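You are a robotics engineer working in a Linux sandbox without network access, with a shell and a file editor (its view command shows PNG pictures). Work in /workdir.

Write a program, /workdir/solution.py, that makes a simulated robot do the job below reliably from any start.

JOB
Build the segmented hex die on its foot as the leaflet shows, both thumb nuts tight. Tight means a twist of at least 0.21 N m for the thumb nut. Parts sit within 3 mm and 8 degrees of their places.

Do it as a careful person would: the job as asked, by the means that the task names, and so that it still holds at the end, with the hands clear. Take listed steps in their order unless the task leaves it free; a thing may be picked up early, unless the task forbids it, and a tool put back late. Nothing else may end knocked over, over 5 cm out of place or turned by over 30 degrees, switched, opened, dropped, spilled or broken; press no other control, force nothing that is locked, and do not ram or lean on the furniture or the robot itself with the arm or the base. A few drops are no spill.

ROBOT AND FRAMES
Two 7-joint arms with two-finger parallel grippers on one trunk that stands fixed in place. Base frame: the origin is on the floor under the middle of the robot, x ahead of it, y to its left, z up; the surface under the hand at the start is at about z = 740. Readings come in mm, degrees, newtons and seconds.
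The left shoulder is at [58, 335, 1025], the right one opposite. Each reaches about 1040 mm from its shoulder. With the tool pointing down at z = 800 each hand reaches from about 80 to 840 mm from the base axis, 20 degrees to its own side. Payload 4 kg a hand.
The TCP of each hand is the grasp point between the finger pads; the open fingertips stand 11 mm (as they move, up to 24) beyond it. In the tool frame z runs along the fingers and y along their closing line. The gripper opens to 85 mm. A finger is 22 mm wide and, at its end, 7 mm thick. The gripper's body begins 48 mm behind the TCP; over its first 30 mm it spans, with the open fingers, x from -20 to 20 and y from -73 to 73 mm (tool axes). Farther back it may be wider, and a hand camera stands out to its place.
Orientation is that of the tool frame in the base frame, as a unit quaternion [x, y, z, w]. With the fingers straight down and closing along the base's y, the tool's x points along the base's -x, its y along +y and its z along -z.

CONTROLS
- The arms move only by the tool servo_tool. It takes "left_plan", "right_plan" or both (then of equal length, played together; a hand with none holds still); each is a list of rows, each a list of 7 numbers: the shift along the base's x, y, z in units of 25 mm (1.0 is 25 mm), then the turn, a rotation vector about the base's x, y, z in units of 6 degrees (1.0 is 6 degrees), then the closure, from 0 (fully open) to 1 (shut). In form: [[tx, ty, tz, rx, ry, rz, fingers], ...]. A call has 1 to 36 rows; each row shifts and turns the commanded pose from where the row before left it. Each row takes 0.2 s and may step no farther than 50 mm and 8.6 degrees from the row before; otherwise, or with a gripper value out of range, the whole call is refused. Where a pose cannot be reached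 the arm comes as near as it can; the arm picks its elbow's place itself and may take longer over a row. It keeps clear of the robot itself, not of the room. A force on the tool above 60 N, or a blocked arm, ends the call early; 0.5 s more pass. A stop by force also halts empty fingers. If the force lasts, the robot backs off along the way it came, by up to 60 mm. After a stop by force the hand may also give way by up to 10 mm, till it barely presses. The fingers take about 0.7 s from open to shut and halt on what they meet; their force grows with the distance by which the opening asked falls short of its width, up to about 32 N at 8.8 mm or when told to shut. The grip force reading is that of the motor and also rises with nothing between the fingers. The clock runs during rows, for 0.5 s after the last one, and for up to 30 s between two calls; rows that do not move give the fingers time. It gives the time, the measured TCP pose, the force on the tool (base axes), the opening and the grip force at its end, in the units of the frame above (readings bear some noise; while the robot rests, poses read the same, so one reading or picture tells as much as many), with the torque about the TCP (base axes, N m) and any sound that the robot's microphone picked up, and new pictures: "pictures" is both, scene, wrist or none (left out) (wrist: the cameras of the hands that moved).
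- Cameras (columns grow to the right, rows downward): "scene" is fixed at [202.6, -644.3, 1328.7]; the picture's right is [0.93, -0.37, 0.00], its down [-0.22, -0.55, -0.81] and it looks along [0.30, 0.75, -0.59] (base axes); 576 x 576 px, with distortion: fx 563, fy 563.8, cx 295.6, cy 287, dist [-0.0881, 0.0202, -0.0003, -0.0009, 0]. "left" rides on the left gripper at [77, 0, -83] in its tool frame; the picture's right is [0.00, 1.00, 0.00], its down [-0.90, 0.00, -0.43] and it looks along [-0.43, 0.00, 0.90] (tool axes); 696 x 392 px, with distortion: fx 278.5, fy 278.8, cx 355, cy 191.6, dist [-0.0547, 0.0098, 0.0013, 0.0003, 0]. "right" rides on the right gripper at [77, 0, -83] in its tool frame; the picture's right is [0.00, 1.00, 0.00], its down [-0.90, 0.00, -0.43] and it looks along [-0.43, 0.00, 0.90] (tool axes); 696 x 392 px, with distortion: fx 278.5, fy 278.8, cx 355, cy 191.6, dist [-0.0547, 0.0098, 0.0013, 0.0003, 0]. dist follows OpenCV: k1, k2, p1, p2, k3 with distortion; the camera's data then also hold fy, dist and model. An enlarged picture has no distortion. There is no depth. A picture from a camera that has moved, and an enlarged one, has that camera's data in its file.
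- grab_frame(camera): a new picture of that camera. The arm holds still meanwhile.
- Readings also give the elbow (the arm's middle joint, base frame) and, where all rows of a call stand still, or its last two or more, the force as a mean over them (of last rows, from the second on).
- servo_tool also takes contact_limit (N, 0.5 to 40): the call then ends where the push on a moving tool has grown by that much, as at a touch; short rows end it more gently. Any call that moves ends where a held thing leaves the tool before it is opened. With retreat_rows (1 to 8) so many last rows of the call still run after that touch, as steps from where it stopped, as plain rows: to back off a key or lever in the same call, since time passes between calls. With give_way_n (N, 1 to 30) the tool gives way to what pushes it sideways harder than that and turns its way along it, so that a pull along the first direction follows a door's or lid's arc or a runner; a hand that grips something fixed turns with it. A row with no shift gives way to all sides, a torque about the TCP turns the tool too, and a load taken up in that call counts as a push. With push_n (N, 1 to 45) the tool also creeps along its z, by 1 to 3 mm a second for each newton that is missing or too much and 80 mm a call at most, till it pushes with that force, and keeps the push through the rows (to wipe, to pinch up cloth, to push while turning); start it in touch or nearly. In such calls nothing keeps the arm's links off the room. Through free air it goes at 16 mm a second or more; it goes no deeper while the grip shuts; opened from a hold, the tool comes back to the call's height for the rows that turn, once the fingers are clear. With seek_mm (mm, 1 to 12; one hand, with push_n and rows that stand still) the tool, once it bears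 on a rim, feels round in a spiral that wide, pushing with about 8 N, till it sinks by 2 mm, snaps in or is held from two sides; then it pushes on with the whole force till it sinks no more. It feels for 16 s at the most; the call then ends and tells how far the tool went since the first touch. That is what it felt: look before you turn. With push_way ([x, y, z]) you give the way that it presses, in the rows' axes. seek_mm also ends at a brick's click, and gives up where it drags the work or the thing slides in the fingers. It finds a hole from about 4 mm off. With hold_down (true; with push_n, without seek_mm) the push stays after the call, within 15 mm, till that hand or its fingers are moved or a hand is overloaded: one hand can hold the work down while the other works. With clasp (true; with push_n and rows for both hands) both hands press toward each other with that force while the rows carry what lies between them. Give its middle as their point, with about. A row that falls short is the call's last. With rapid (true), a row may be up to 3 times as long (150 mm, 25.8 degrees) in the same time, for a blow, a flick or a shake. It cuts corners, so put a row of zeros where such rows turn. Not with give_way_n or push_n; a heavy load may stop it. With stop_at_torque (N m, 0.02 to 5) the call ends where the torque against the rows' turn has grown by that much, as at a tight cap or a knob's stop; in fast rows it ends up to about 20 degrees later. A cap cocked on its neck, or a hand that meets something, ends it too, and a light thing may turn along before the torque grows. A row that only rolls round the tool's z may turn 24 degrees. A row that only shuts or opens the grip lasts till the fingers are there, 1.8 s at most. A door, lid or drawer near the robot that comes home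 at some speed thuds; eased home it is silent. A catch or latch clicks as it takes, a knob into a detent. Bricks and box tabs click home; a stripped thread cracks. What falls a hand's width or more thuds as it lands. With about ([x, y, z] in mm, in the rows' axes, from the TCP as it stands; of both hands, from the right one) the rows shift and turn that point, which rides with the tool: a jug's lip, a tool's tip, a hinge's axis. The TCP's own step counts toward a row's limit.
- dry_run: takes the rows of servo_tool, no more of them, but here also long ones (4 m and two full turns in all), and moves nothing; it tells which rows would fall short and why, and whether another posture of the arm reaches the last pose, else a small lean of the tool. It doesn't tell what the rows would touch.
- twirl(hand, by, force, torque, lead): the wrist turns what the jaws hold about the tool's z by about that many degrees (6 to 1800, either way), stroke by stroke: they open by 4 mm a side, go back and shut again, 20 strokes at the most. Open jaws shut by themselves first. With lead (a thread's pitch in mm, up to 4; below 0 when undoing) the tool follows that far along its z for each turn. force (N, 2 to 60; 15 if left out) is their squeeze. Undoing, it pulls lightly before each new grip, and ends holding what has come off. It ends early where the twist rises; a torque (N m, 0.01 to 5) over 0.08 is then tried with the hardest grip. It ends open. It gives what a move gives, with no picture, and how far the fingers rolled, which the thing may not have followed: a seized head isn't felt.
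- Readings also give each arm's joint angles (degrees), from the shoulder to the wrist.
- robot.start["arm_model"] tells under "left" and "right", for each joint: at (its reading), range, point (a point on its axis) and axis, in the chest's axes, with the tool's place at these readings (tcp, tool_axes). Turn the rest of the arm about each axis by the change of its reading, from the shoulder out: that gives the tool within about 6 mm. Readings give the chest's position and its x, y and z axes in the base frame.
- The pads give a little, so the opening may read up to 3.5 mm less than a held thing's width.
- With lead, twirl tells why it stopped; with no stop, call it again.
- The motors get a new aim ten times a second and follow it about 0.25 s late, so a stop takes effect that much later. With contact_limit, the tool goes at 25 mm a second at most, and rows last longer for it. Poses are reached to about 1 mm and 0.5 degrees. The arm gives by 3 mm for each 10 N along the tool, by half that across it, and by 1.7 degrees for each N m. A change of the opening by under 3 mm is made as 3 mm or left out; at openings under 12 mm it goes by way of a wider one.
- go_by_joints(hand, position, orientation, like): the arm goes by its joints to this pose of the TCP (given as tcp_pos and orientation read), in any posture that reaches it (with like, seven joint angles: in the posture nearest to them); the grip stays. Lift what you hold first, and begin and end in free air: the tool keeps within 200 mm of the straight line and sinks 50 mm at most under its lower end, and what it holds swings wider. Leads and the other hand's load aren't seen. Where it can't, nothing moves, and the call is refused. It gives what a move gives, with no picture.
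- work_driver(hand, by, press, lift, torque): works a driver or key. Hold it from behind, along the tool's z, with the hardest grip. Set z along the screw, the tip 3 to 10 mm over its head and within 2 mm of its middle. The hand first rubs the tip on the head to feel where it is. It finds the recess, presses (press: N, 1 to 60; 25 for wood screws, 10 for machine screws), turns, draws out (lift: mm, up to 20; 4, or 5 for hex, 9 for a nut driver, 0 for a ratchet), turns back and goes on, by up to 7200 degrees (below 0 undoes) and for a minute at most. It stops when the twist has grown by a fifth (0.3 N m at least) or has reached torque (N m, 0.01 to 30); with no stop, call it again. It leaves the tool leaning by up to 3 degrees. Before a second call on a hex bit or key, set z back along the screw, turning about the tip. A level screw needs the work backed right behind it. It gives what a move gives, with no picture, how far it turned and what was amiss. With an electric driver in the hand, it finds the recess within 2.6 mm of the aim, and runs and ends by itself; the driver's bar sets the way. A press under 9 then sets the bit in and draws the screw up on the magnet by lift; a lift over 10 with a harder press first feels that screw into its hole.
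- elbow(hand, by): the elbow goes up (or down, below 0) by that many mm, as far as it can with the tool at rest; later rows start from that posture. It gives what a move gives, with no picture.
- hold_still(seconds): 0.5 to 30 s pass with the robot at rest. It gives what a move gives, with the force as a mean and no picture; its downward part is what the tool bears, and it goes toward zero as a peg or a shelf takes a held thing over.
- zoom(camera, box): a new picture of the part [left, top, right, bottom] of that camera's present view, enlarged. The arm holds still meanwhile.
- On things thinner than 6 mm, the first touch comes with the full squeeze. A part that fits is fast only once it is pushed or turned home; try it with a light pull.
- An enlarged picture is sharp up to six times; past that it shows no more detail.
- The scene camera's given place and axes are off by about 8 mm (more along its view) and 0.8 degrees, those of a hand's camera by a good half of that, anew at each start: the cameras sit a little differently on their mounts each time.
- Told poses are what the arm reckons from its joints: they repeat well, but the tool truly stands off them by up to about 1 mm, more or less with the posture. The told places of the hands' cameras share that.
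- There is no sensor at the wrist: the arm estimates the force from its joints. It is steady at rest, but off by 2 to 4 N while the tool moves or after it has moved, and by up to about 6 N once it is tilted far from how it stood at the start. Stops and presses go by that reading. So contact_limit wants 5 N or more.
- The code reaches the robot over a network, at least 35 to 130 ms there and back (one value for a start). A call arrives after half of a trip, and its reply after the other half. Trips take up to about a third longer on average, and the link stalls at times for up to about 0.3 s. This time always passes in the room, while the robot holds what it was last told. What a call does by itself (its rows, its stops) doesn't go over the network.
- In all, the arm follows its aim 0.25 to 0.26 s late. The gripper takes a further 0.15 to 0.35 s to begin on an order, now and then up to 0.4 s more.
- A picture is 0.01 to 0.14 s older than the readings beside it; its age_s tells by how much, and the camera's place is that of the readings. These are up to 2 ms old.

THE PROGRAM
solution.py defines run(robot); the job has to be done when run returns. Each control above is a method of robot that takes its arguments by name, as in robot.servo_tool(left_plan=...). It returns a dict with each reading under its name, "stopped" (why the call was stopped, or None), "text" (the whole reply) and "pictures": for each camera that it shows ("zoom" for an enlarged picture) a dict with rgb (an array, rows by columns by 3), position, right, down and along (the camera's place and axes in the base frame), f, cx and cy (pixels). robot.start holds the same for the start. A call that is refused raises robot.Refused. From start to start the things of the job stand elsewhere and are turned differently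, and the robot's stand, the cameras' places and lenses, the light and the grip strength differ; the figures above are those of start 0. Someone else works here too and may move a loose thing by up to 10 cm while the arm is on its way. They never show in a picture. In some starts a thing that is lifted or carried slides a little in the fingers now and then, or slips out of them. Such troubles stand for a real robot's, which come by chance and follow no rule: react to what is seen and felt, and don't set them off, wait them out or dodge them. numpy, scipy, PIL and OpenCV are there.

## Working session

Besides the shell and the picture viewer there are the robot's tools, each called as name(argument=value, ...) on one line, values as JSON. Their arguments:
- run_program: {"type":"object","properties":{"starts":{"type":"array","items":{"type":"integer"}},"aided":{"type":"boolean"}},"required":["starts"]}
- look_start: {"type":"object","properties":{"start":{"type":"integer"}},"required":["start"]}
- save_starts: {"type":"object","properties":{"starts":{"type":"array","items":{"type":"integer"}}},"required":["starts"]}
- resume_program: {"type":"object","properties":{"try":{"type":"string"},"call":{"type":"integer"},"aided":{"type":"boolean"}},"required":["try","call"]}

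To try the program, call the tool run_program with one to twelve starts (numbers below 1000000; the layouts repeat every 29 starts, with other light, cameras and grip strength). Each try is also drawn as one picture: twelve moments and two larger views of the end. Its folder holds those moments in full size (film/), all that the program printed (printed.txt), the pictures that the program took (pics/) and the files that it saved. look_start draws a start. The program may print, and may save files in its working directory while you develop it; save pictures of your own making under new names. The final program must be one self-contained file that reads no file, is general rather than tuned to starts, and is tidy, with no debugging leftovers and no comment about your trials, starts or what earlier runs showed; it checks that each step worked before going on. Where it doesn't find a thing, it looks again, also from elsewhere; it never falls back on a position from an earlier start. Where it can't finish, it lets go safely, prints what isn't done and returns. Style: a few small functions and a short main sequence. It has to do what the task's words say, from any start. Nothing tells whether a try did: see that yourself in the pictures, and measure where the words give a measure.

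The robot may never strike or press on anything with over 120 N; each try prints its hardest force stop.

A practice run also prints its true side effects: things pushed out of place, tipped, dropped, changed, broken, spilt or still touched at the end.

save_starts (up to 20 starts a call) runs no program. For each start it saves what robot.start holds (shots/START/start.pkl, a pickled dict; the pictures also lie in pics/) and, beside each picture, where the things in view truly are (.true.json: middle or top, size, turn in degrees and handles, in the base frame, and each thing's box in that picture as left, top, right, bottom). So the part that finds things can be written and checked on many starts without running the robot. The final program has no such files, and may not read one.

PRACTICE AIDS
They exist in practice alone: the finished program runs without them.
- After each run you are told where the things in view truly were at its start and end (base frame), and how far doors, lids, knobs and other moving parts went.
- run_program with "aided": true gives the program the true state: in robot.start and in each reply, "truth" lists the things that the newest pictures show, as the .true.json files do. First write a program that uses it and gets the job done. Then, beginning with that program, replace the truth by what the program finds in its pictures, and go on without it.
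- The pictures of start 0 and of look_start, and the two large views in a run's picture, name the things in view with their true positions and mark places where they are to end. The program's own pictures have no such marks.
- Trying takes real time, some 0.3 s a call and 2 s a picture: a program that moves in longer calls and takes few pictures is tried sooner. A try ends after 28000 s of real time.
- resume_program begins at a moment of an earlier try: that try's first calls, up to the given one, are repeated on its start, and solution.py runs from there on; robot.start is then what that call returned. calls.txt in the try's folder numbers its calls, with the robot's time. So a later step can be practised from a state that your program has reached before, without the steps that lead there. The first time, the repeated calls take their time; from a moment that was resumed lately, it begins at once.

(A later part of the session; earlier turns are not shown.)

run_program(starts=[1,2,3,4,7,8,9,10,11,12,13,17], aided=true)

```text
start 1: the program ran to its end; ended at 537 s after 260 calls; force stops 0; side effects: none; picture: runs/020_start1/film.png
truly, at the start (base frame, mm): carbide segment middle [250.0, -302.0, 747.0], turned -72.0 degrees; carbide segment middle [335.0, 102.0, 770.0], turned 162.0 degrees; carbide segment middle [296.0, -17.0, 770.0], turned 83.0 degrees; carbide segment middle [566.0, -41.0, 747.0], turned -54.0 degrees; carbide segment middle [283.0, -210.0, 770.0], turned -90.0 degrees; carbide segment middle [513.0, -247.0, 770.0], turned 48.0 degrees; stress ring middle [409.0, 238.0, 765.0], turned -176.0 degrees; hexagon setting bar middle [319.0, 47.0, 782.0], turned 69.0 degrees; face washer middle [301.0, -107.0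, 756.0], turned 97.0 degrees; clamp plate middle [493.0, 160.0, 764.0], turned -90.0 degrees; thumb nut middle [265.0, 96.0, 750.0], turned 62.0 degrees; thumb nut middle [513.0, 5.0, 760.0], turned 151.0 degrees; die foot middle [405.0, -40.0, 794.0], turned -90.0 degrees; hex die board middle [405.0, -40.0, 750.0], turned -90.0 degrees; hex die leaflet middle [684.0, -71.0, 873.0], turned -86.0 degrees
truly, at the end (base frame, mm): carbide segment middle [250.0, -302.0, 747.0], turned -72.0 degrees; carbide segment middle [335.0, 102.0, 770.0], turned 162.0 degrees; carbide segment middle [296.0, -17.0, 770.0], turned 83.0 degrees; carbide segment middle [566.0, -41.0, 747.0], turned -54.0 degrees; carbide segment middle [283.0, -210.0, 770.0], turned -90.0 degrees; carbide segment middle [513.0, -247.0, 770.0], turned 48.0 degrees; stress ring middle [409.0, 238.0, 765.0], turned -176.0 degrees; hexagon setting bar middle [319.0, 47.0, 782.0], turned 69.0 degrees; face washer middle [301.0, -107.0, 756.0], turned 96.0 degrees; clamp plate middle [404.0, -40.0, 818.0], turned -89.0 degrees; thumb nut middle [265.0, 97.0, 750.0], turned 61.0 degrees; thumb nut middle [404.0, 10.0, 830.0], turned 114.0 degrees; die foot middle [405.0, -40.0, 794.0], turned -90.0 degrees; hex die board middle [405.0, -40.0, 750.0], turned -90.0 degrees; hex die leaflet middle [684.0, -71.0, 873.0], turned -86.0 degrees; cloth middle [526.0, -720.0, 761.0], its own corners [[436.0, -805.0, 750.0], [436.0, -699.0, 747.0], [604.0, -715.0, 741.0], [538.0, -823.0, 746.0]], 23% lying open
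end real 1676 cpu 57 calls 260 mem 304

start 2: the program ran to its end; ended at 585 s after 278 calls; force stops 0; side effects: none; picture: runs/020_start2/film.png
truly, at the start (base frame, mm): carbide segment middle [599.0, -119.0, 770.0], turned 62.0 degrees; carbide segment middle [436.0, -48.0, 770.0], turned 92.0 degrees; carbide segment middle [478.0, -156.0, 770.0], turned 84.0 degrees; carbide segment middle [396.0, -184.0, 770.0], turned -146.0 degrees; carbide segment middle [619.0, -190.0, 770.0], turned -126.0 degrees; carbide segment middle [626.0, 60.0, 770.0], turned 167.0 degrees; stress ring middle [388.0, 122.0, 765.0], turned -46.0 degrees; hexagon setting bar middle [436.0, 20.0, 782.0], turned -106.0 degrees; face washer middle [390.0, 279.0, 756.0], turned 142.0 degrees; clamp plate middle [593.0, 210.0, 764.0], turned -90.0 degrees; thumb nut middle [489.0, 173.0, 760.0], turned 50.0 degrees; thumb nut middle [364.0, 194.0, 752.0], turned -21.0 degrees; die foot middle [505.0, 10.0, 794.0], turned -90.0 degrees; hex die board middle [505.0, 10.0, 750.0], turned -90.0 degrees; hex die leaflet middle [766.0, 22.0, 873.0], turned -92.0 degrees
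truly, at the end (base frame, mm): carbide segment middle [599.0, -118.0, 770.0], turned 62.0 degrees; carbide segment middle [436.0, -48.0, 770.0], turned 92.0 degrees; carbide segment middle [478.0, -155.0, 770.0], turned 84.0 degrees; carbide segment middle [396.0, -184.0, 770.0], turned -146.0 degrees; carbide segment middle [619.0, -190.0, 770.0], turned -126.0 degrees; carbide segment middle [626.0, 60.0, 770.0], turned 167.0 degrees; stress ring middle [388.0, 122.0, 765.0], turned -46.0 degrees; hexagon setting bar middle [436.0, 20.0, 782.0], turned -106.0 degrees; face washer middle [390.0, 279.0, 756.0], turned 142.0 degrees; clamp plate middle [505.0, 11.0, 818.0], turned -90.0 degrees; thumb nut middle [505.0, 61.0, 830.0], turned 27.0 degrees; die foot middle [505.0, 11.0, 794.0], turned -90.0 degrees; hex die board middle [505.0, 10.0, 750.0], turned -90.0 degrees; hex die leaflet middle [766.0, 22.0, 873.0], turned -92.0 degrees; cloth middle [626.0, -670.0, 761.0], its own corners [[536.0, -755.0, 750.0], [536.0, -649.0, 747.0], [704.0, -664.0, 741.0], [638.0, -773.0, 746.0]], 23% lying open
end real 1699 cpu 90 calls 278 mem 308

start 3: the program ran to its end; ended at 1510 s after 662 calls; force stops 0; side effects: none; picture: runs/020_start3/film.png
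truly, at the start (base frame, mm): carbide segment middle [287.0, -6.0, 770.0], turned -114.0 degrees; carbide segment middle [547.0, -198.0, 758.0], turned -168.0 degrees; carbide segment middle [291.0, -179.0, 770.0], turned 64.0 degrees; carbide segment middle [389.0, -228.0, 770.0], turned 145.0 degrees; carbide segment middle [525.0, -56.0, 770.0], turned 124.0 degrees; carbide segment middle [499.0, -136.0, 770.0], turned 70.0 degrees; stress ring middle [381.0, 69.0, 765.0], turned -88.0 degrees; hexagon setting bar middle [474.0, -82.0, 782.0], turned 144.0 degrees; face washer middle [428.0, 142.0, 756.0], turned 8.0 degrees; clamp plate middle [493.0, 160.0, 764.0], turned -90.0 degrees; thumb nut middle [544.0, 17.0, 752.0], turned -125.0 degrees; thumb nut middle [488.0, 24.0, 760.0], turned -179.0 degrees; hex die leaflet middle [711.0, -103.0, 873.0], turned -94.0 degrees; die foot middle [405.0, -40.0, 794.0], turned -90.0 degrees; hex die board middle [405.0, -40.0, 750.0], turned -90.0 degrees
truly, at the end (base frame, mm): carbide segment middle [420.0, -48.0, 786.0], turned -31.0 degrees; carbide segment middle [405.0, -22.0, 786.0], turned 90.0 degrees; carbide segment middle [390.0, -31.0, 786.0], turned 151.0 degrees; carbide segment middle [421.0, -31.0, 786.0], turned 30.0 degrees; stress ring middle [406.0, -40.0, 789.0], turned -89.0 degrees; hexagon setting bar middle [405.0, -40.0, 806.0], turned 150.0 degrees; face washer middle [405.0, -39.0, 808.0], turned -10.0 degrees; clamp plate middle [405.0, -39.0, 818.0], turned -90.0 degrees; thumb nut middle [405.0, -90.0, 830.0], turned 7.0 degrees; thumb nut middle [406.0, 10.0, 830.0], turned 141.0 degrees; cloth middle [526.0, -720.0, 761.0], its own corners [[436.0, -805.0, 750.0], [436.0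, -699.0, 747.0], [604.0, -714.0, 741.0], [538.0, -823.0, 746.0]], 23% lying open
Trying again: the stress ring is no longer where it was.
Trying again: the left hand was stopped: stopped in row 5 (left hand): the held thing left the tool; the commanded pose is now the measured one.
Trying again: the clamp plate has left the fingers.
Trying again: the clamp plate has left the fingers.
Trying again: the thumb nut has left the fingers.
Trying again: the thumb nut has left the fingers.
The die is built and both thumb nuts are tight.
end real 4197 cpu 283 calls 662 mem 347

start 4: the program ran to its end; ended at 1213 s after 559 calls; force stops 0; side effects: none; picture: runs/020_start4/film.png
truly, at the start (base frame, mm): carbide segment middle [565.0, 109.0, 770.0], turned 80.0 degrees; carbide segment middle [475.0, -50.0, 770.0], turned -98.0 degrees; carbide segment middle [539.0, -127.0, 770.0], turned 69.0 degrees; carbide segment middle [484.0, -262.0, 748.0], turned -160.0 degrees; carbide segment middle [460.0, -86.0, 770.0], turned 101.0 degrees; carbide segment middle [541.0, 22.0, 770.0], turned -94.0 degrees; stress ring middle [338.0, 111.0, 765.0], turned 115.0 degrees; hexagon setting bar middle [551.0, -43.0, 782.0], turned 98.0 degrees; face washer middle [427.0, 331.0, 756.0], turned 132.0 degrees; clamp plate middle [543.0, 260.0, 764.0], turned -90.0 degrees; thumb nut middle [329.0, 1.0, 760.0], turned -150.0 degrees; thumb nut middle [309.0, 269.0, 754.0], turned 88.0 degrees; die foot middle [455.0, 60.0, 794.0], turned -90.0 degrees; hex die leaflet middle [757.0, 8.0, 873.0], turned -97.0 degrees; hex die board middle [455.0, 60.0, 750.0], turned -90.0 degrees
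truly, at the end (base frame, mm): carbide segment middle [440.0, 69.0, 786.0], turned 150.0 degrees; carbide segment middle [455.0, 43.0, 786.0], turned -91.0 degrees; carbide segment middle [455.0, 78.0, 786.0], turned 90.0 degrees; carbide segment middle [440.0, 52.0, 786.0], turned -150.0 degrees; carbide segment middle [471.0, 69.0, 786.0], turned 29.0 degrees; carbide segment middle [470.0, 51.0, 786.0], turned -32.0 degrees; stress ring middle [455.0, 60.0, 789.0], turned 131.0 degrees; hexagon setting bar middle [456.0, 61.0, 806.0], turned 89.0 degrees; face washer middle [456.0, 61.0, 808.0], turned 118.0 degrees; clamp plate middle [456.0, 60.0, 818.0], turned -91.0 degrees; thumb nut middle [456.0, 110.0, 830.0], turned -148.0 degrees; thumb nut middle [455.0, 10.0, 830.0], turned -83.0 degrees; cloth middle [576.0, -620.0, 761.0], its own corners [[486.0, -705.0, 750.0], [486.0, -599.0, 747.0], [654.0, -615.0, 741.0], [588.0, -723.0, 746.0]], 23% lying open
Trying again: the thumb nut is no longer where it was.
The die is built and both thumb nuts are tight.
end real 3171 cpu 84 calls 559 mem 304

start 7: the program ran to its end; ended at 1610 s after 691 calls; force stops 0; side effects: none; picture: runs/020_start7/film.png
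truly, at the start (base frame, mm): carbide segment middle [597.0, -45.0, 758.0], turned -164.0 degrees; carbide segment middle [327.0, -210.0, 770.0], turned -179.0 degrees; carbide segment middle [463.0, -149.0, 770.0], turned -1.0 degrees; carbide segment middle [595.0, -173.0, 758.0], turned 13.0 degrees; carbide segment middle [316.0, 53.0, 758.0], turned 160.0 degrees; carbide segment middle [353.0, 22.0, 770.0], turned -72.0 degrees; stress ring middle [329.0, 123.0, 765.0], turned 178.0 degrees; hexagon setting bar middle [349.0, -72.0, 782.0], turned -132.0 degrees; face washer middle [468.0, 118.0, 756.0], turned -16.0 degrees; clamp plate middle [543.0, 160.0, 764.0], turned -90.0 degrees; thumb nut middle [467.0, 226.0, 760.0], turned 72.0 degrees; thumb nut middle [399.0, 275.0, 754.0], turned 0.0 degrees; die foot middle [455.0, -40.0, 794.0], turned -90.0 degrees; hex die board middle [455.0, -40.0, 750.0], turned -90.0 degrees; hex die leaflet middle [750.0, -72.0, 873.0], turned -94.0 degrees
truly, at the end (base frame, mm): carbide segment middle [470.0, -50.0, 786.0], turned -31.0 degrees; carbide segment middle [440.0, -34.0, 786.0], turned 152.0 degrees; carbide segment middle [457.0, -23.0, 786.0], turned 86.0 degrees; carbide segment middle [455.0, -58.0, 786.0], turned -91.0 degrees; carbide segment middle [471.0, -33.0, 786.0], turned 29.0 degrees; carbide segment middle [367.0, 8.0, 759.0], turned 117.0 degrees; stress ring middle [329.0, 123.0, 765.0], turned 178.0 degrees; hexagon setting bar middle [349.0, -72.0, 782.0], turned -132.0 degrees; face washer middle [468.0, 118.0, 756.0], turned -16.0 degrees; clamp plate middle [543.0, 160.0, 764.0], turned -90.0 degrees; thumb nut middle [467.0, 226.0, 760.0], turned 72.0 degrees; thumb nut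 middle [399.0, 275.0, 754.0], turned 0.0 degrees; die foot middle [456.0, -41.0, 794.0], turned -90.0 degrees; hex die board middle [455.0, -40.0, 750.0], turned -90.0 degrees; hex die leaflet middle [750.0, -72.0, 873.0], turned -94.0 degrees
Trying again: the segment has left the fingers.
Trying again: forced drop of segment.
Trying again: the segment is no longer where it was.
Trying again: forced drop of segment.
Trying again: the segment does not sit in its place.
Trying again: forced drop of segment.
Trying again: the segment is no longer where it was.
Trying again: the segment had to be pushed.
Trying again: forced drop of segment.
Trying again: the segment has left the fingers.
Trying again: the segment has turned in the fingers.
Trying again: forced drop of segment.
end real 3616 cpu 318 calls 691 mem 302

start 8: the program ran to its end; ended at 1486 s after 721 calls; force stops 0; side effects: none; picture: runs/020_start8/film.png
truly, at the start (base frame, mm): carbide segment middle [536.0, -39.0, 770.0], turned 159.0 degrees; carbide segment middle [533.0, -131.0, 770.0], turned 14.0 degrees; carbide segment middle [616.0, -148.0, 748.0], turned -115.0 degrees; carbide segment middle [609.0, -244.0, 747.0], turned 89.0 degrees; carbide segment middle [330.0, -131.0, 770.0], turned -8.0 degrees; carbide segment middle [502.0, -183.0, 770.0], turned -21.0 degrees; stress ring middle [339.0, 17.0, 765.0], turned 83.0 degrees; hexagon setting bar middle [544.0, -191.0, 782.0], turned 163.0 degrees; face washer middle [419.0, 74.0, 756.0], turned -28.0 degrees; clamp plate middle [543.0, 110.0, 764.0], turned -90.0 degrees; thumb nut middle [356.0, 216.0, 754.0], turned -1.0 degrees; thumb nut middle [291.0, 79.0, 748.0], turned -82.0 degrees; die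 foot middle [455.0, -90.0, 794.0], turned -90.0 degrees; hex die leaflet middle [733.0, -171.0, 873.0], turned -91.0 degrees; hex die board middle [455.0, -90.0, 750.0], turned -90.0 degrees
truly, at the end (base frame, mm): carbide segment middle [440.0, -81.0, 786.0], turned 149.0 degrees; carbide segment middle [455.0, -107.0, 786.0], turned -91.0 degrees; carbide segment middle [470.0, -99.0, 786.0], turned -32.0 degrees; carbide segment middle [455.0, -72.0, 786.0], turned 90.0 degrees; carbide segment middle [471.0, -81.0, 786.0], turned 29.0 degrees; carbide segment middle [440.0, -98.0, 786.0], turned -151.0 degrees; stress ring middle [455.0, -89.0, 789.0], turned 60.0 degrees; hexagon setting bar middle [455.0, -90.0, 806.0], turned -151.0 degrees; face washer middle [455.0, -90.0, 808.0], turned -29.0 degrees; clamp plate middle [455.0, -90.0, 818.0], turned -90.0 degrees; thumb nut middle [455.0, -140.0, 830.0], turned 148.0 degrees; thumb nut middle [456.0, -40.0, 830.0], turned -52.0 degrees; cloth middle [576.0, -770.0, 761.0], its own corners [[486.0, -855.0, 750.0], [486.0, -749.0, 747.0], [654.0, -764.0, 741.0], [588.0, -873.0, 746.0]], 23% lying open
Trying again: the segment has left the fingers.
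Trying again: the segment has turned in the fingers.
Trying again: the segment had to be pushed.
The die is built and both thumb nuts are tight.
end real 3797 cpu 149 calls 721 mem 303

start 9: the program ran to its end; ended at 1638 s after 725 calls; force stops 0; side effects: none; picture: runs/020_start9/film.png
truly, at the start (base frame, mm): carbide segment middle [520.0, -6.0, 770.0], turned -62.0 degrees; carbide segment middle [464.0, -311.0, 770.0], turned -177.0 degrees; carbide segment middle [276.0, -112.0, 770.0], turned 138.0 degrees; carbide segment middle [377.0, -290.0, 770.0], turned -165.0 degrees; carbide segment middle [244.0, -319.0, 747.0], turned 105.0 degrees; carbide segment middle [444.0, -212.0, 770.0], turned 58.0 degrees; stress ring middle [300.0, 45.0, 765.0], turned -159.0 degrees; hexagon setting bar middle [318.0, -360.0, 750.0], turned -38.0 degrees; face washer middle [397.0, 216.0, 756.0], turned 114.0 degrees; clamp plate middle [493.0, 160.0, 764.0], turned -90.0 degrees; thumb nut middle [300.0, -70.0, 760.0], turned 171.0 degrees; thumb nut middle [265.0, 245.0, 752.0], turned 167.0 degrees; die foot middle [405.0, -40.0, 794.0], turned -90.0 degrees; hex die board middle [405.0, -40.0, 750.0], turned -90.0 degrees; hex die leaflet middle [671.0, -37.0, 873.0], turned -86.0 degrees
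truly, at the end (base frame, mm): carbide segment middle [391.0, -31.0, 786.0], turned 150.0 degrees; carbide segment middle [420.0, -48.0, 786.0], turned -28.0 degrees; carbide segment middle [420.0, -31.0, 786.0], turned 31.0 degrees; carbide segment middle [405.0, -22.0, 786.0], turned 90.0 degrees; carbide segment middle [390.0, -48.0, 786.0], turned -150.0 degrees; carbide segment middle [406.0, -57.0, 786.0], turned -90.0 degrees; stress ring middle [406.0, -39.0, 789.0], turned -172.0 degrees; hexagon setting bar middle [405.0, -40.0, 806.0], turned -30.0 degrees; face washer middle [428.0, 61.0, 756.0], turned 118.0 degrees; clamp plate middle [493.0, 160.0, 764.0], turned -90.0 degrees; thumb nut middle [300.0, -70.0, 760.0], turned 171.0 degrees; thumb nut middle [265.0, 245.0, 752.0], turned 167.0 degrees; die foot middle [405.0, -40.0, 794.0], turned -90.0 degrees; hex die board middle [405.0, -40.0, 750.0], turned -90.0 degrees; hex die leaflet middle [671.0, -37.0, 873.0], turned -86.0 degrees; cloth middle [526.0, -720.0, 761.0], its own corners [[436.0, -805.0, 750.0], [436.0, -699.0, 747.0], [604.0, -714.0, 741.0], [538.0, -823.0, 746.0]], 23% lying open
Trying again: forced drop of segment.
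Trying again: forced drop of segment.
Trying again: forced drop of segment.
Trying again: forced drop of segment.
Trying again: the segment has turned in the fingers.
Trying again: forced drop of segment.
Trying again: forced drop of segment.
Trying again: the stress ring is no longer where it was.
Trying again: forced drop of stress ring.
Trying again: forced drop of hex bar.
Trying again: forced drop of washer.
end real 3651 cpu 280 calls 725 mem 304

start 10: the program ran to its end; ended at 1660 s after 673 calls; force stops 0; side effects: none; picture: runs/020_start10/film.png
truly, at the start (base frame, mm): carbide segment middle [331.0, -238.0, 770.0], turned -95.0 degrees; carbide segment middle [528.0, -320.0, 770.0], turned -42.0 degrees; carbide segment middle [295.0, -151.0, 747.0], turned -92.0 degrees; carbide segment middle [504.0, -242.0, 770.0], turned 38.0 degrees; carbide segment middle [507.0, -367.0, 770.0], turned 130.0 degrees; carbide segment middle [557.0, -283.0, 770.0], turned 113.0 degrees; stress ring middle [350.0, -63.0, 765.0], turned -24.0 degrees; hexagon setting bar middle [328.0, -326.0, 782.0], turned 164.0 degrees; face washer middle [339.0, 46.0, 756.0], turned -54.0 degrees; clamp plate middle [543.0, 110.0, 764.0], turned -90.0 degrees; thumb nut middle [359.0, 169.0, 760.0], turned 35.0 degrees; thumb nut middle [568.0, -29.0, 760.0], turned -45.0 degrees; die foot middle [455.0, -90.0, 794.0], turned -90.0 degrees; hex die board middle [455.0, -90.0, 750.0], turned -90.0 degrees; hex die leaflet middle [725.0, -15.0, 873.0], turned -86.0 degrees
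truly, at the end (base frame, mm): carbide segment middle [440.0, -81.0, 786.0], turned 151.0 degrees; carbide segment middle [449.0, -96.0, 810.0], turned -38.0 degrees; carbide segment middle [454.0, -72.0, 786.0], turned 91.0 degrees; carbide segment middle [470.0, -99.0, 786.0], turned -30.0 degrees; carbide segment middle [471.0, -82.0, 786.0], turned 30.0 degrees; carbide segment middle [455.0, -107.0, 786.0], turned -91.0 degrees; stress ring middle [350.0, -63.0, 765.0], turned -24.0 degrees; hexagon setting bar middle [328.0, -326.0, 782.0], turned 164.0 degrees; face washer middle [339.0, 46.0, 756.0], turned -54.0 degrees; clamp plate middle [543.0, 110.0, 764.0], turned -90.0 degrees; thumb nut middle [359.0, 169.0, 760.0], turned 35.0 degrees; thumb nut middle [568.0, -29.0, 760.0], turned -45.0 degrees; die foot middle [455.0, -90.0, 794.0], turned -90.0 degrees; hex die board middle [455.0, -90.0, 750.0], turned -90.0 degrees; hex die leaflet middle [725.0, -15.0, 873.0], turned -86.0 degrees
Trying again: forced drop of segment.
Trying again: the segment had to be pushed.
Trying again: forced drop of segment.
Trying again: the segment has left the fingers.
Trying again: forced drop of segment.
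Trying again: forced drop of segment.
Trying again: the segment is no longer where it was.
Trying again: forced drop of segment.
Trying again: the segment had to be pushed.
Trying again: the segment had to be pushed.
Trying again: the segment had to be pushed.
Trying again: the segment had to be pushed.
Trying again: the segment had to be pushed.
Trying again: the segment had to be pushed.
Trying again: forced drop of segment.
end real 3637 cpu 381 calls 673 mem 303

start 11: the program ran to its end; ended at 1669 s after 732 calls; force stops 0; side effects: none; picture: runs/020_start11/film.png
truly, at the start (base frame, mm): carbide segment middle [596.0, -63.0, 770.0], turned 128.0 degrees; carbide segment middle [571.0, -217.0, 770.0], turned -15.0 degrees; carbide segment middle [611.0, -130.0, 770.0], turned -96.0 degrees; carbide segment middle [652.0, 166.0, 770.0], turned 98.0 degrees; carbide segment middle [684.0, 67.0, 770.0], turned -17.0 degrees; carbide segment middle [434.0, 2.0, 770.0], turned -158.0 degrees; stress ring middle [435.0, 128.0, 765.0], turned 171.0 degrees; hexagon setting bar middle [669.0, -82.0, 782.0], turned 97.0 degrees; face washer middle [554.0, 199.0, 756.0], turned -38.0 degrees; clamp plate middle [643.0, 260.0, 764.0], turned -90.0 degrees; thumb nut middle [534.0, -56.0, 760.0], turned 178.0 degrees; thumb nut middle [629.0, 121.0, 760.0], turned 77.0 degrees; die foot middle [555.0, 60.0, 794.0], turned -90.0 degrees; hex die board middle [555.0, 60.0, 750.0], turned -90.0 degrees
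truly, at the end (base frame, mm): carbide segment middle [555.0, 43.0, 786.0], turned -91.0 degrees; carbide segment middle [555.0, 78.0, 786.0], turned 90.0 degrees; carbide segment middle [540.0, 51.0, 786.0], turned -152.0 degrees; carbide segment middle [570.0, 53.0, 786.0], turned -29.0 degrees; carbide segment middle [570.0, 69.0, 786.0], turned 31.0 degrees; carbide segment middle [540.0, 69.0, 786.0], turned 150.0 degrees; stress ring middle [555.0, 60.0, 789.0], turned 174.0 degrees; hexagon setting bar middle [555.0, 60.0, 806.0], turned 30.0 degrees; face washer middle [554.0, 60.0, 808.0], turned -56.0 degrees; clamp plate middle [606.0, 125.0, 770.0], turned -78.0 degrees; thumb nut middle [533.0, -56.0, 760.0], turned 179.0 degrees; thumb nut middle [661.0, 127.0, 760.0], turned 91.0 degrees; die foot middle [555.0, 60.0, 794.0], turned -90.0 degrees; hex die board middle [555.0, 60.0, 750.0], turned -90.0 degrees; hex die leaflet middle [838.0, 186.0, 873.0], turned -97.0 degrees; cloth middle [676.0, -620.0, 761.0], its own corners [[586.0, -705.0, 750.0], [586.0, -599.0, 747.0], [754.0, -614.0, 741.0], [688.0, -723.0, 746.0]], 23% lying open
Trying again: forced drop of segment.
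Trying again: forced drop of segment.
Trying again: forced drop of segment.
Trying again: forced drop of segment.
Trying again: the segment had to be pushed.
Trying again: the segment had to be pushed.
Trying again: forced drop of segment.
Trying again: the segment has turned in the fingers.
Trying again: forced drop of segment.
Trying again: forced drop of stress ring.
Trying again: forced drop of hex bar.
Trying again: forced drop of washer.
Trying again: forced drop of clamp plate.
end real 3616 cpu 319 calls 732 mem 303

start 12: the program ran to its end; ended at 1212 s after 582 calls; force stops 0; side effects: none; picture: runs/020_start12/film.png
truly, at the start (base frame, mm): carbide segment middle [596.0, -91.0, 758.0], turned -145.0 degrees; carbide segment middle [541.0, 20.0, 770.0], turned 113.0 degrees; carbide segment middle [301.0, -197.0, 747.0], turned 91.0 degrees; carbide segment middle [295.0, -6.0, 748.0], turned -82.0 degrees; carbide segment middle [515.0, -297.0, 770.0], turned -147.0 degrees; carbide segment middle [394.0, -291.0, 770.0], turned 124.0 degrees; stress ring middle [404.0, 141.0, 765.0], turned 33.0 degrees; hexagon setting bar middle [483.0, -368.0, 750.0], turned 83.0 degrees; face washer middle [374.0, -108.0, 756.0], turned -94.0 degrees; clamp plate middle [543.0, 160.0, 764.0], turned -90.0 degrees; thumb nut middle [311.0, 199.0, 751.0], turned -64.0 degrees; thumb nut middle [535.0, -36.0, 760.0], turned 46.0 degrees; hex die leaflet middle [742.0, 54.0, 873.0], turned -85.0 degrees; die foot middle [455.0, -40.0, 794.0], turned -90.0 degrees; hex die board middle [455.0, -40.0, 750.0], turned -90.0 degrees
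truly, at the end (base frame, mm): carbide segment middle [470.0, -49.0, 786.0], turned -31.0 degrees; carbide segment middle [470.0, -31.0, 786.0], turned 29.0 degrees; carbide segment middle [440.0, -48.0, 786.0], turned -151.0 degrees; carbide segment middle [455.0, -57.0, 786.0], turned -91.0 degrees; stress ring middle [455.0, -40.0, 789.0], turned 31.0 degrees; hexagon setting bar middle [455.0, -40.0, 806.0], turned -91.0 degrees; face washer middle [455.0, -41.0, 808.0], turned -92.0 degrees; clamp plate middle [455.0, -40.0, 818.0], turned -91.0 degrees; thumb nut middle [455.0, -90.0, 830.0], turned 16.0 degrees; thumb nut middle [456.0, 10.0, 830.0], turned 24.0 degrees; cloth middle [576.0, -720.0, 761.0], its own corners [[486.0, -805.0, 750.0], [486.0, -699.0, 747.0], [654.0, -715.0, 741.0], [588.0, -823.0, 746.0]], 23% lying open
The die is built and both thumb nuts are tight.
end real 3296 cpu 90 calls 582 mem 303

start 13: the program ran to its end; ended at 1648 s after 702 calls; force stops 0; side effects: none; picture: runs/020_start13/film.png
truly, at the start (base frame, mm): carbide segment middle [574.0, -81.0, 770.0], turned 174.0 degrees; carbide segment middle [556.0, -257.0, 770.0], turned 32.0 degrees; carbide segment middle [402.0, -189.0, 770.0], turned -179.0 degrees; carbide segment middle [358.0, -341.0, 758.0], turned -30.0 degrees; carbide segment middle [490.0, -270.0, 770.0], turned -59.0 degrees; carbide segment middle [538.0, -105.0, 770.0], turned -156.0 degrees; stress ring middle [380.0, 95.0, 765.0], turned -90.0 degrees; hexagon setting bar middle [409.0, -279.0, 782.0], turned -60.0 degrees; face washer middle [452.0, 133.0, 756.0], turned 96.0 degrees; clamp plate middle [543.0, 160.0, 764.0], turned -90.0 degrees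; thumb nut middle [565.0, -209.0, 760.0], turned -38.0 degrees; thumb nut middle [333.0, -20.0, 760.0], turned -138.0 degrees; die foot middle [455.0, -40.0, 794.0], turned -90.0 degrees; hex die board middle [455.0, -40.0, 750.0], turned -90.0 degrees; hex die leaflet middle [749.0, 59.0, 873.0], turned -87.0 degrees
truly, at the end (base frame, mm): carbide segment middle [470.0, -32.0, 786.0], turned 29.0 degrees; carbide segment middle [440.0, -31.0, 786.0], turned 149.0 degrees; carbide segment middle [440.0, -48.0, 786.0], turned -151.0 degrees; carbide segment middle [455.0, -23.0, 786.0], turned 90.0 degrees; carbide segment middle [455.0, -57.0, 786.0], turned -92.0 degrees; carbide segment middle [470.0, -49.0, 786.0], turned -30.0 degrees; stress ring middle [454.0, -40.0, 789.0], turned -92.0 degrees; hexagon setting bar middle [455.0, -40.0, 806.0], turned -31.0 degrees; face washer middle [454.0, -41.0, 808.0], turned 86.0 degrees; clamp plate middle [501.0, 20.0, 771.0], turned -71.0 degrees; thumb nut middle [565.0, -209.0, 760.0], turned -38.0 degrees; thumb nut middle [333.0, -20.0, 760.0], turned -138.0 degrees; die foot middle [455.0, -40.0, 794.0], turned -90.0 degrees; hex die board middle [455.0, -40.0, 750.0], turned -90.0 degrees; hex die leaflet middle [749.0, 59.0, 873.0], turned -87.0 degrees; cloth middle [576.0, -720.0, 761.0], its own corners [[486.0, -805.0, 750.0], [486.0, -699.0, 747.0], [654.0, -714.0, 741.0], [588.0, -823.0, 746.0]], 23% lying open
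Trying again: forced drop of segment.
Trying again: forced drop of segment.
Trying again: forced drop of segment.
Trying again: forced drop of segment.
Trying again: forced drop of segment.
Trying again: forced drop of segment.
Trying again: forced drop of stress ring.
Trying again: forced drop of hex bar.
Trying again: forced drop of washer.
Trying again: forced drop of clamp plate.
Trying again: no clamp plate is to be seen.
end real 3854 cpu 630 calls 702 mem 356

start 17: the program ran to its end; ended at 1155 s after 545 calls; force stops 0; side effects: none; picture: runs/020_start17/film.png
truly, at the start (base frame, mm): carbide segment middle [536.0, -368.0, 770.0], turned -81.0 degrees; carbide segment middle [602.0, -109.0, 770.0], turned -56.0 degrees; carbide segment middle [516.0, -310.0, 770.0], turned -83.0 degrees; carbide segment middle [536.0, 12.0, 770.0], turned 84.0 degrees; carbide segment middle [354.0, -327.0, 747.0], turned 142.0 degrees; carbide segment middle [597.0, -400.0, 770.0], turned 151.0 degrees; stress ring middle [514.0, 109.0, 765.0], turned -21.0 degrees; hexagon setting bar middle [587.0, -241.0, 782.0], turned 59.0 degrees; face washer middle [372.0, -92.0, 755.0], turned 35.0 degrees; clamp plate middle [593.0, 60.0, 764.0], turned -90.0 degrees; thumb nut middle [360.0, -25.0, 751.0], turned -132.0 degrees; thumb nut middle [395.0, -160.0, 760.0], turned -171.0 degrees; die foot middle [505.0, -140.0, 794.0], turned -90.0 degrees; hex die board middle [505.0, -140.0, 750.0], turned -90.0 degrees
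truly, at the end (base frame, mm): carbide segment middle [505.0, -157.0, 786.0], turned -90.0 degrees; carbide segment middle [520.0, -148.0, 786.0], turned -30.0 degrees; carbide segment middle [490.0, -131.0, 786.0], turned 151.0 degrees; carbide segment middle [505.0, -122.0, 786.0], turned 91.0 degrees; carbide segment middle [490.0, -148.0, 786.0], turned -150.0 degrees; carbide segment middle [520.0, -131.0, 786.0], turned 30.0 degrees; stress ring middle [506.0, -140.0, 789.0], turned -36.0 degrees; hexagon setting bar middle [505.0, -139.0, 806.0], turned 90.0 degrees; face washer middle [505.0, -139.0, 808.0], turned 107.0 degrees; clamp plate middle [504.0, -140.0, 818.0], turned -90.0 degrees; thumb nut middle [505.0, -190.0, 830.0], turned 139.0 degrees; thumb nut middle [505.0, -90.0, 830.0], turned 156.0 degrees
The die is built and both thumb nuts are tight.
end real 3343 cpu 74 calls 545 mem 301
```

```bash
cd /workdir && ls && cat runs/020_start1/notes.txt && echo ------- && cat runs/020_start2/notes.txt
```

```text
build.py
pics
runs
shots
solution.py
src
start0
tmp
[0] MODE twist
[43] leaflet 0.82 [661.01 -72.82 873.55]
[64] survey ((ate 0.57 [492 160 766]) (ing 0.63 [408 237 765]) (her 0.74 [ 300 -107  758]) (nut 0.65 [264  96 752]) (nut 0.64 [512   5 762]) (bar 0.61 [318  47 784]) (ent 0.69 [ 249 -301  747]) (ent 0.65 [295 -17 772]) (ent 0.62 [334 102 770]) (ent 0.57 [564 -42 749]) (ent 0.61 [ 282 -210  770]) (ent 0.60 [ 512 -246  770]) (bar 0.46 [ 601 -149  750]))
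[64] == step 0 advance clock 168.20 real 470 cpu 52
[69] close clamp plate 0.64 [492.18 160.02 764.59] [ 0.  0. -1.] (left 0.32 () False)
[72] last look (341.64 0.57) [-0.11  0.07 -0.21]
[75] gripped 44.00 44.00 [ 0.43  0.28 -0.23] 0.00 41.40
[77] load 0.68 [ 0.21 -0.03 -0.35] [ 0.11 -0.05  0.31] (471.06 396.01 -36.88 402.87)
[79] load 0.62 [-0.09  0.09  0.06] [-0.05 -0.11 -0.06] (410.59 354.38 356.51 358.33)
[79] foot [-0.58 -0.17 -0.03] 0.19 (163.94 0.46)
[81] lowered clamp plate [ 0.53 -0.19  0.22] tips 38.38
[88] sits 9 clamp plate 0.73 [-0.36 -0.39  0.57] 1.16
[88] == step 0 advance clock 252.70 real 648 cpu 55
[92] close thumb nut 0.55 [512.16   5.07 759.98] [-0.  0. -1.] (left 0.17 () False)
[95] last look (78.32 0.54) [ 0.06 -0.14  0.14]
[98] gripped 27.50 27.40 [-0.31 -0.26 -0.52] 0.00 41.70
[100] load 0.65 [-0.07  0.04 -0.27] [-0.26 -0.86 -0.02] (110.43 95.45 94.61 95.02)
[102] load 0.67 [ 0.1   0.02 -0.13] [-0.3   0.1   0.02] (113.71 97.37 97.67 97.86)
[102] foot [ 0.09 -0.14 -0.01] 0.04 (91.75 0.60)
[104] lowered thumb nut [ 0.13 -0.1   8.31] tips 58.88
[110] stroke [-0.25  0.24 -1.52] 58.50 -0.04 
[115] stroke [-0.45  0.14 -1.32] 54.90 -0.07 
[120] stroke [-0.65  0.04 -1.22] 51.30 -0.09 
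[125] stroke [-0.25  0.64 -1.82] 61.20 0.03 
[130] stroke [-0.35  0.14 -1.22] 54.10 -0.24 
[135] stroke [-0.65  0.04 -1.82] 53.50 -0.13 
[140] stroke [ 0.05  0.44 -1.92] 53.10 -0.15 
[145] start (-73.00) went 73.00 tq -0.15 grip 19.90 j7 -46.10 t 371.50
[147] A 36 (-109.00) went 36.00 tq -0.09 grip 19.50 j7 -15.40 t 372.80
[149] A 36 (-145.00) went 36.00 tq -0.19 grip 19.70 j7 15.20 t 374.20
[151] A 36 (180.00) went 35.00 tq -0.14 grip 19.80 j7 45.00 t 375.50
[153] A 36 (144.00) went 36.00 tq -0.09 grip 19.60 j7 74.40 t 376.90
[155] A 36 (132.00) went 12.00 tq -0.06 grip 20.10 j7 103.90 t 379.00
[161] B loosen 60 (-169.00) went -59.00 tq -0.17 grip 41.40 j7 -77.30 t 389.00
[165] C light 6 (-174.00) went 5.00 tq -0.14 grip 19.90 j7 -71.90 t 393.20
[167] C light 6 (180.00) went 6.00 tq -0.08 grip 19.60 j7 -66.10 t 394.40
[169] C light 6 (174.00) went 6.00 tq -0.12 grip 20.10 j7 -60.10 t 395.50
[171] C light 6 (168.00) went 6.00 tq -0.09 grip 20.30 j7 -54.80 t 396.70
[173] C light 6 (162.00) went 6.00 tq -0.12 grip 19.50 j7 -49.20 t 397.80
[175] C light 6 (156.00) went 6.00 tq -0.04 grip 19.50 j7 -43.10 t 399.00
[177] C light 6 (150.00) went 6.00 tq -0.11 grip 20.80 j7 -37.50 t 400.30
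[179] C light 6 (144.00) went 6.00 tq -0.17 grip 20.10 j7 -32.20 t 401.40
[181] C light 6 (138.00) went 6.00 tq -0.08 grip 19.80 j7 -26.70 t 402.60
[183] C light 6 (134.00) went 4.00 tq -0.01 grip 19.50 j7 -21.20 t 403.80
[185] C light 6 (134.00) went 0.00 tq 0.09 grip 20.30 j7 -16.00 t 404.90
[187] C light 6 (133.00) went 1.00 tq 0.02 grip 21.00 j7 -10.00 t 406.00
[188] RELEASE twist 0.12
[191] D full 6 (127.00) went 6.00 tq 0.10 grip 41.80 j7 -4.90 t 409.90
[193] D full 6 (123.00) went 4.00 tq 0.20 grip 41.90 j7 0.20 t 411.10
[195] D full 6 (123.00) went 0.00 tq 0.11 grip 41.80 j7 6.70 t 413.00
[197] D full 6 (123.00) went 0.00 tq 0.08 grip 42.00 j7 11.70 t 414.20
[199] D full 6 (122.00) went 1.00 tq 0.09 grip 41.80 j7 17.00 t 415.30
[201] D full 6 (122.00) went 0.00 tq 0.10 grip 41.50 j7 22.60 t 416.60
[202] RELEASE twist 0.17
[209] E fast 288 (119.00) went 3.00 tq -0.02 grip 42.00 j7 58.30 t 433.30
[215] E fast 288 (118.00) went 1.00 tq 0.17 grip 41.70 j7 144.30 t 445.10
[221] E fast 288 (117.00) went 1.00 tq 0.01 grip 41.60 j7 151.30 t 457.30
[227] E fast 288 (116.00) went 1.00 tq -0.02 grip 41.70 j7 153.10 t 469.30
[233] E fast 288 (115.00) went 1.00 tq -0.03 grip 41.70 j7 153.00 t 481.80
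[239] E fast 288 (114.00) went 1.00 tq 0.06 grip 41.50 j7 152.30 t 494.30
[240] RELEASE twist 0.27
[247] F slow 280 (113.00) went 1.00 tq 0.31 grip 41.20 j7 174.30 t 512.30
[253] F slow 280 (112.00) went 1.00 tq 0.13 grip 41.70 j7 170.30 t 529.10
[255] G undo 40 (113.00) went -1.00 tq -0.31 grip 41.80 j7 135.20 t 530.90
[257] G undo 40 (114.00) went -1.00 tq -0.20 grip 42.30 j7 102.50 t 533.40
[259] G undo 40 (114.00) went 0.00 tq -0.30 grip 41.40 j7 70.50 t 535.20
-------
[0] MODE twist
[43] leaflet 0.84 [742.12  24.12 879.08]
[64] survey ((ate 0.63 [592 211 766]) (ing 0.67 [387 123 765]) (her 0.69 [389 280 758]) (nut 0.71 [488 174 760]) (her 0.45 [502  11 784]) (nut 0.58 [364 195 753]) (bar 0.54 [436  21 782]) (ent 0.63 [625  61 770]) (ent 0.50 [436 -48 772]) (ent 0.46 [ 599 -119  773]) (ent 0.50 [ 619 -190  773]) (ent 0.47 [ 479 -155  770]))
[83] survey ((ate 0.64 [592 211 766]) (ing 0.69 [387 123 765]) (her 0.71 [389 280 758]) (nut 0.72 [488 174 760]) (nut 0.59 [364 195 753]) (ent 0.64 [625  61 770]) (bar 0.50 [436  20 782]) (ent 0.49 [436 -49 772]) (ent 0.47 [ 478 -155  770]) (ent 0.48 [ 619 -190  772]) (ent 0.45 [ 599 -118  772]) (ent 0.42 [ 396 -184  770]))
[83] == step 0 advance clock 240.80 real 626 cpu 85
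[87] close clamp plate 0.67 [592.33 210.27 765.36] [ 0.  0. -1.] (left 0.25 () False)
[90] last look (328.64 0.57) [-0.17 -0.33 -0.25]
[93] gripped 43.90 44.00 [ 0.02  0.01 -0.4 ] 0.00 20.50
[95] load 0.71 [0.42 0.14 0.26] [0.03 0.09 0.17] (495.27 -13.34 423.85 69.78)
[97] load 0.68 [-0.03  0.16  0.07] [-0.15 -0.04 -0.13] (457.74 400.78 398.95 400.15)
[97] foot [ 0.09 -0.4  -0.02] 0.02 (133.71 0.58)
[99] lowered clamp plate [0.11 0.17 0.76] tips 39.36
[106] sits 9 clamp plate 0.72 [0.27 0.52 0.8 ] 0.69
[106] == step 0 advance clock 310.10 real 752 cpu 88
[110] close thumb nut 0.58 [488.22 173.81 760.08] [ 0.  0. -1.] (left 0.24 () False)
[113] last look (102.41 0.63) [ 0.17 -0.44  0.32]
[116] gripped 28.10 27.40 [-0.   -0.02  0.08] 0.00 20.80
[118] load 0.68 [ 0.66  0.24 -0.94] [-0.15 -0.9   0.2 ] (120.68 106.17 106.36 106.40)
[120] load 0.67 [ 0.08 -0.01 -0.1 ] [-0.04  0.12 -0.07] (115.89 100.94 100.84 101.23)
[120] foot [-0.14 -0.2  -0.01] 0.01 (104.85 0.63)
[122] lowered thumb nut [-0.   -0.56  8.47] tips 59.03
[128] stroke [ 0.29  0.04 -1.48] 69.30 -0.19 
[133] stroke [-0.01 -0.36 -1.58] 63.90 -0.02 
[138] stroke [ 0.09 -0.06 -1.78] 72.60 -0.13 
[143] stroke [ 0.19 -0.16 -2.18] 72.10 -0.07 
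[148] stroke [-0.01  0.24 -2.28] 62.80 -0.08 
[153] stroke [ 0.19  0.14 -2.38] 70.70 -0.06 
[158] stroke [-0.01 -0.16 -3.38] 60.60 -0.02 
[163] start (-166.00) went 166.00 tq -0.02 grip 3.10 j7 -59.40 t 424.30
[165] A 36 (158.00) went 36.00 tq -0.02 grip 2.80 j7 -28.30 t 425.50
[167] A 36 (123.00) went 35.00 tq -0.07 grip 2.90 j7 2.70 t 426.70
[169] A 36 (87.00) went 36.00 tq -0.12 grip 3.00 j7 32.40 t 428.10
[171] A 36 (52.00) went 35.00 tq -0.04 grip 3.40 j7 62.50 t 429.50
[173] A 36 (47.00) went 5.00 tq -0.05 grip 3.50 j7 92.70 t 430.70
[179] B loosen 60 (107.00) went -60.00 tq 0.10 grip 20.70 j7 -80.60 t 438.80
[183] C light 6 (101.00) went 6.00 tq -0.10 grip 3.20 j7 -74.70 t 446.50
[185] C light 6 (95.00) went 6.00 tq -0.11 grip 3.00 j7 -68.90 t 447.60
[187] C light 6 (89.00) went 6.00 tq -0.10 grip 3.60 j7 -63.70 t 448.60
[189] C light 6 (83.00) went 6.00 tq -0.02 grip 2.60 j7 -57.70 t 449.60
[191] C light 6 (77.00) went 6.00 tq 0.04 grip 2.90 j7 -52.40 t 450.70
[193] C light 6 (71.00) went 6.00 tq 0.01 grip 3.10 j7 -46.80 t 451.70
[195] C light 6 (65.00) went 6.00 tq 0.12 grip 3.30 j7 -41.10 t 452.80
[197] C light 6 (59.00) went 6.00 tq 0.13 grip 3.30 j7 -35.30 t 453.90
[199] C light 6 (53.00) went 6.00 tq -0.06 grip 2.70 j7 -29.60 t 454.90
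[201] C light 6 (51.00) went 2.00 tq -0.07 grip 2.70 j7 -23.90 t 455.90
[203] C light 6 (51.00) went 0.00 tq 0.00 grip 2.90 j7 -18.60 t 457.00
[205] C light 6 (51.00) went 0.00 tq 0.04 grip 3.30 j7 -13.20 t 458.00
[206] RELEASE twist 0.07
[209] D full 6 (45.00) went 6.00 tq -0.04 grip 21.20 j7 -7.80 t 461.40
[211] D full 6 (39.00) went 6.00 tq 0.05 grip 20.90 j7 -2.00 t 462.40
[213] D full 6 (36.00) went 3.00 tq 0.12 grip 20.40 j7 3.10 t 463.40
[215] D full 6 (36.00) went 0.00 tq -0.06 grip 21.00 j7 8.50 t 465.20
[217] D full 6 (35.00) went 1.00 tq 0.06 grip 20.80 j7 13.80 t 467.00
[219] D full 6 (35.00) went 0.00 tq 0.06 grip 20.80 j7 19.30 t 468.00
[220] RELEASE twist 0.06
[227] E fast 288 (33.00) went 2.00 tq 0.06 grip 21.10 j7 73.20 t 482.20
[233] E fast 288 (32.00) went 1.00 tq -0.11 grip 21.00 j7 146.60 t 494.10
[239] E fast 288 (31.00) went 1.00 tq 0.09 grip 21.00 j7 150.10 t 506.80
[245] E fast 288 (30.00) went 1.00 tq 0.07 grip 21.30 j7 153.40 t 519.00
[251] E fast 288 (29.00) went 1.00 tq 0.10 grip 20.40 j7 152.70 t 531.10
[257] E fast 288 (28.00) went 1.00 tq -0.01 grip 21.00 j7 152.40 t 543.10
[258] RELEASE twist 0.06
[265] F slow 280 (27.00) went 1.00 tq 0.10 grip 20.50 j7 175.00 t 560.80
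[271] F slow 280 (26.00) went 1.00 tq 0.05 grip 20.40 j7 168.00 t 577.30
[273] G undo 40 (27.00) went -1.00 tq -0.18 grip 20.70 j7 132.10 t 579.10
[275] G undo 40 (27.00) went 0.00 tq -0.15 grip 20.70 j7 98.80 t 580.70
[277] G undo 40 (27.00) went 0.00 tq -0.09 grip 21.10 j7 65.80 t 582.30
```

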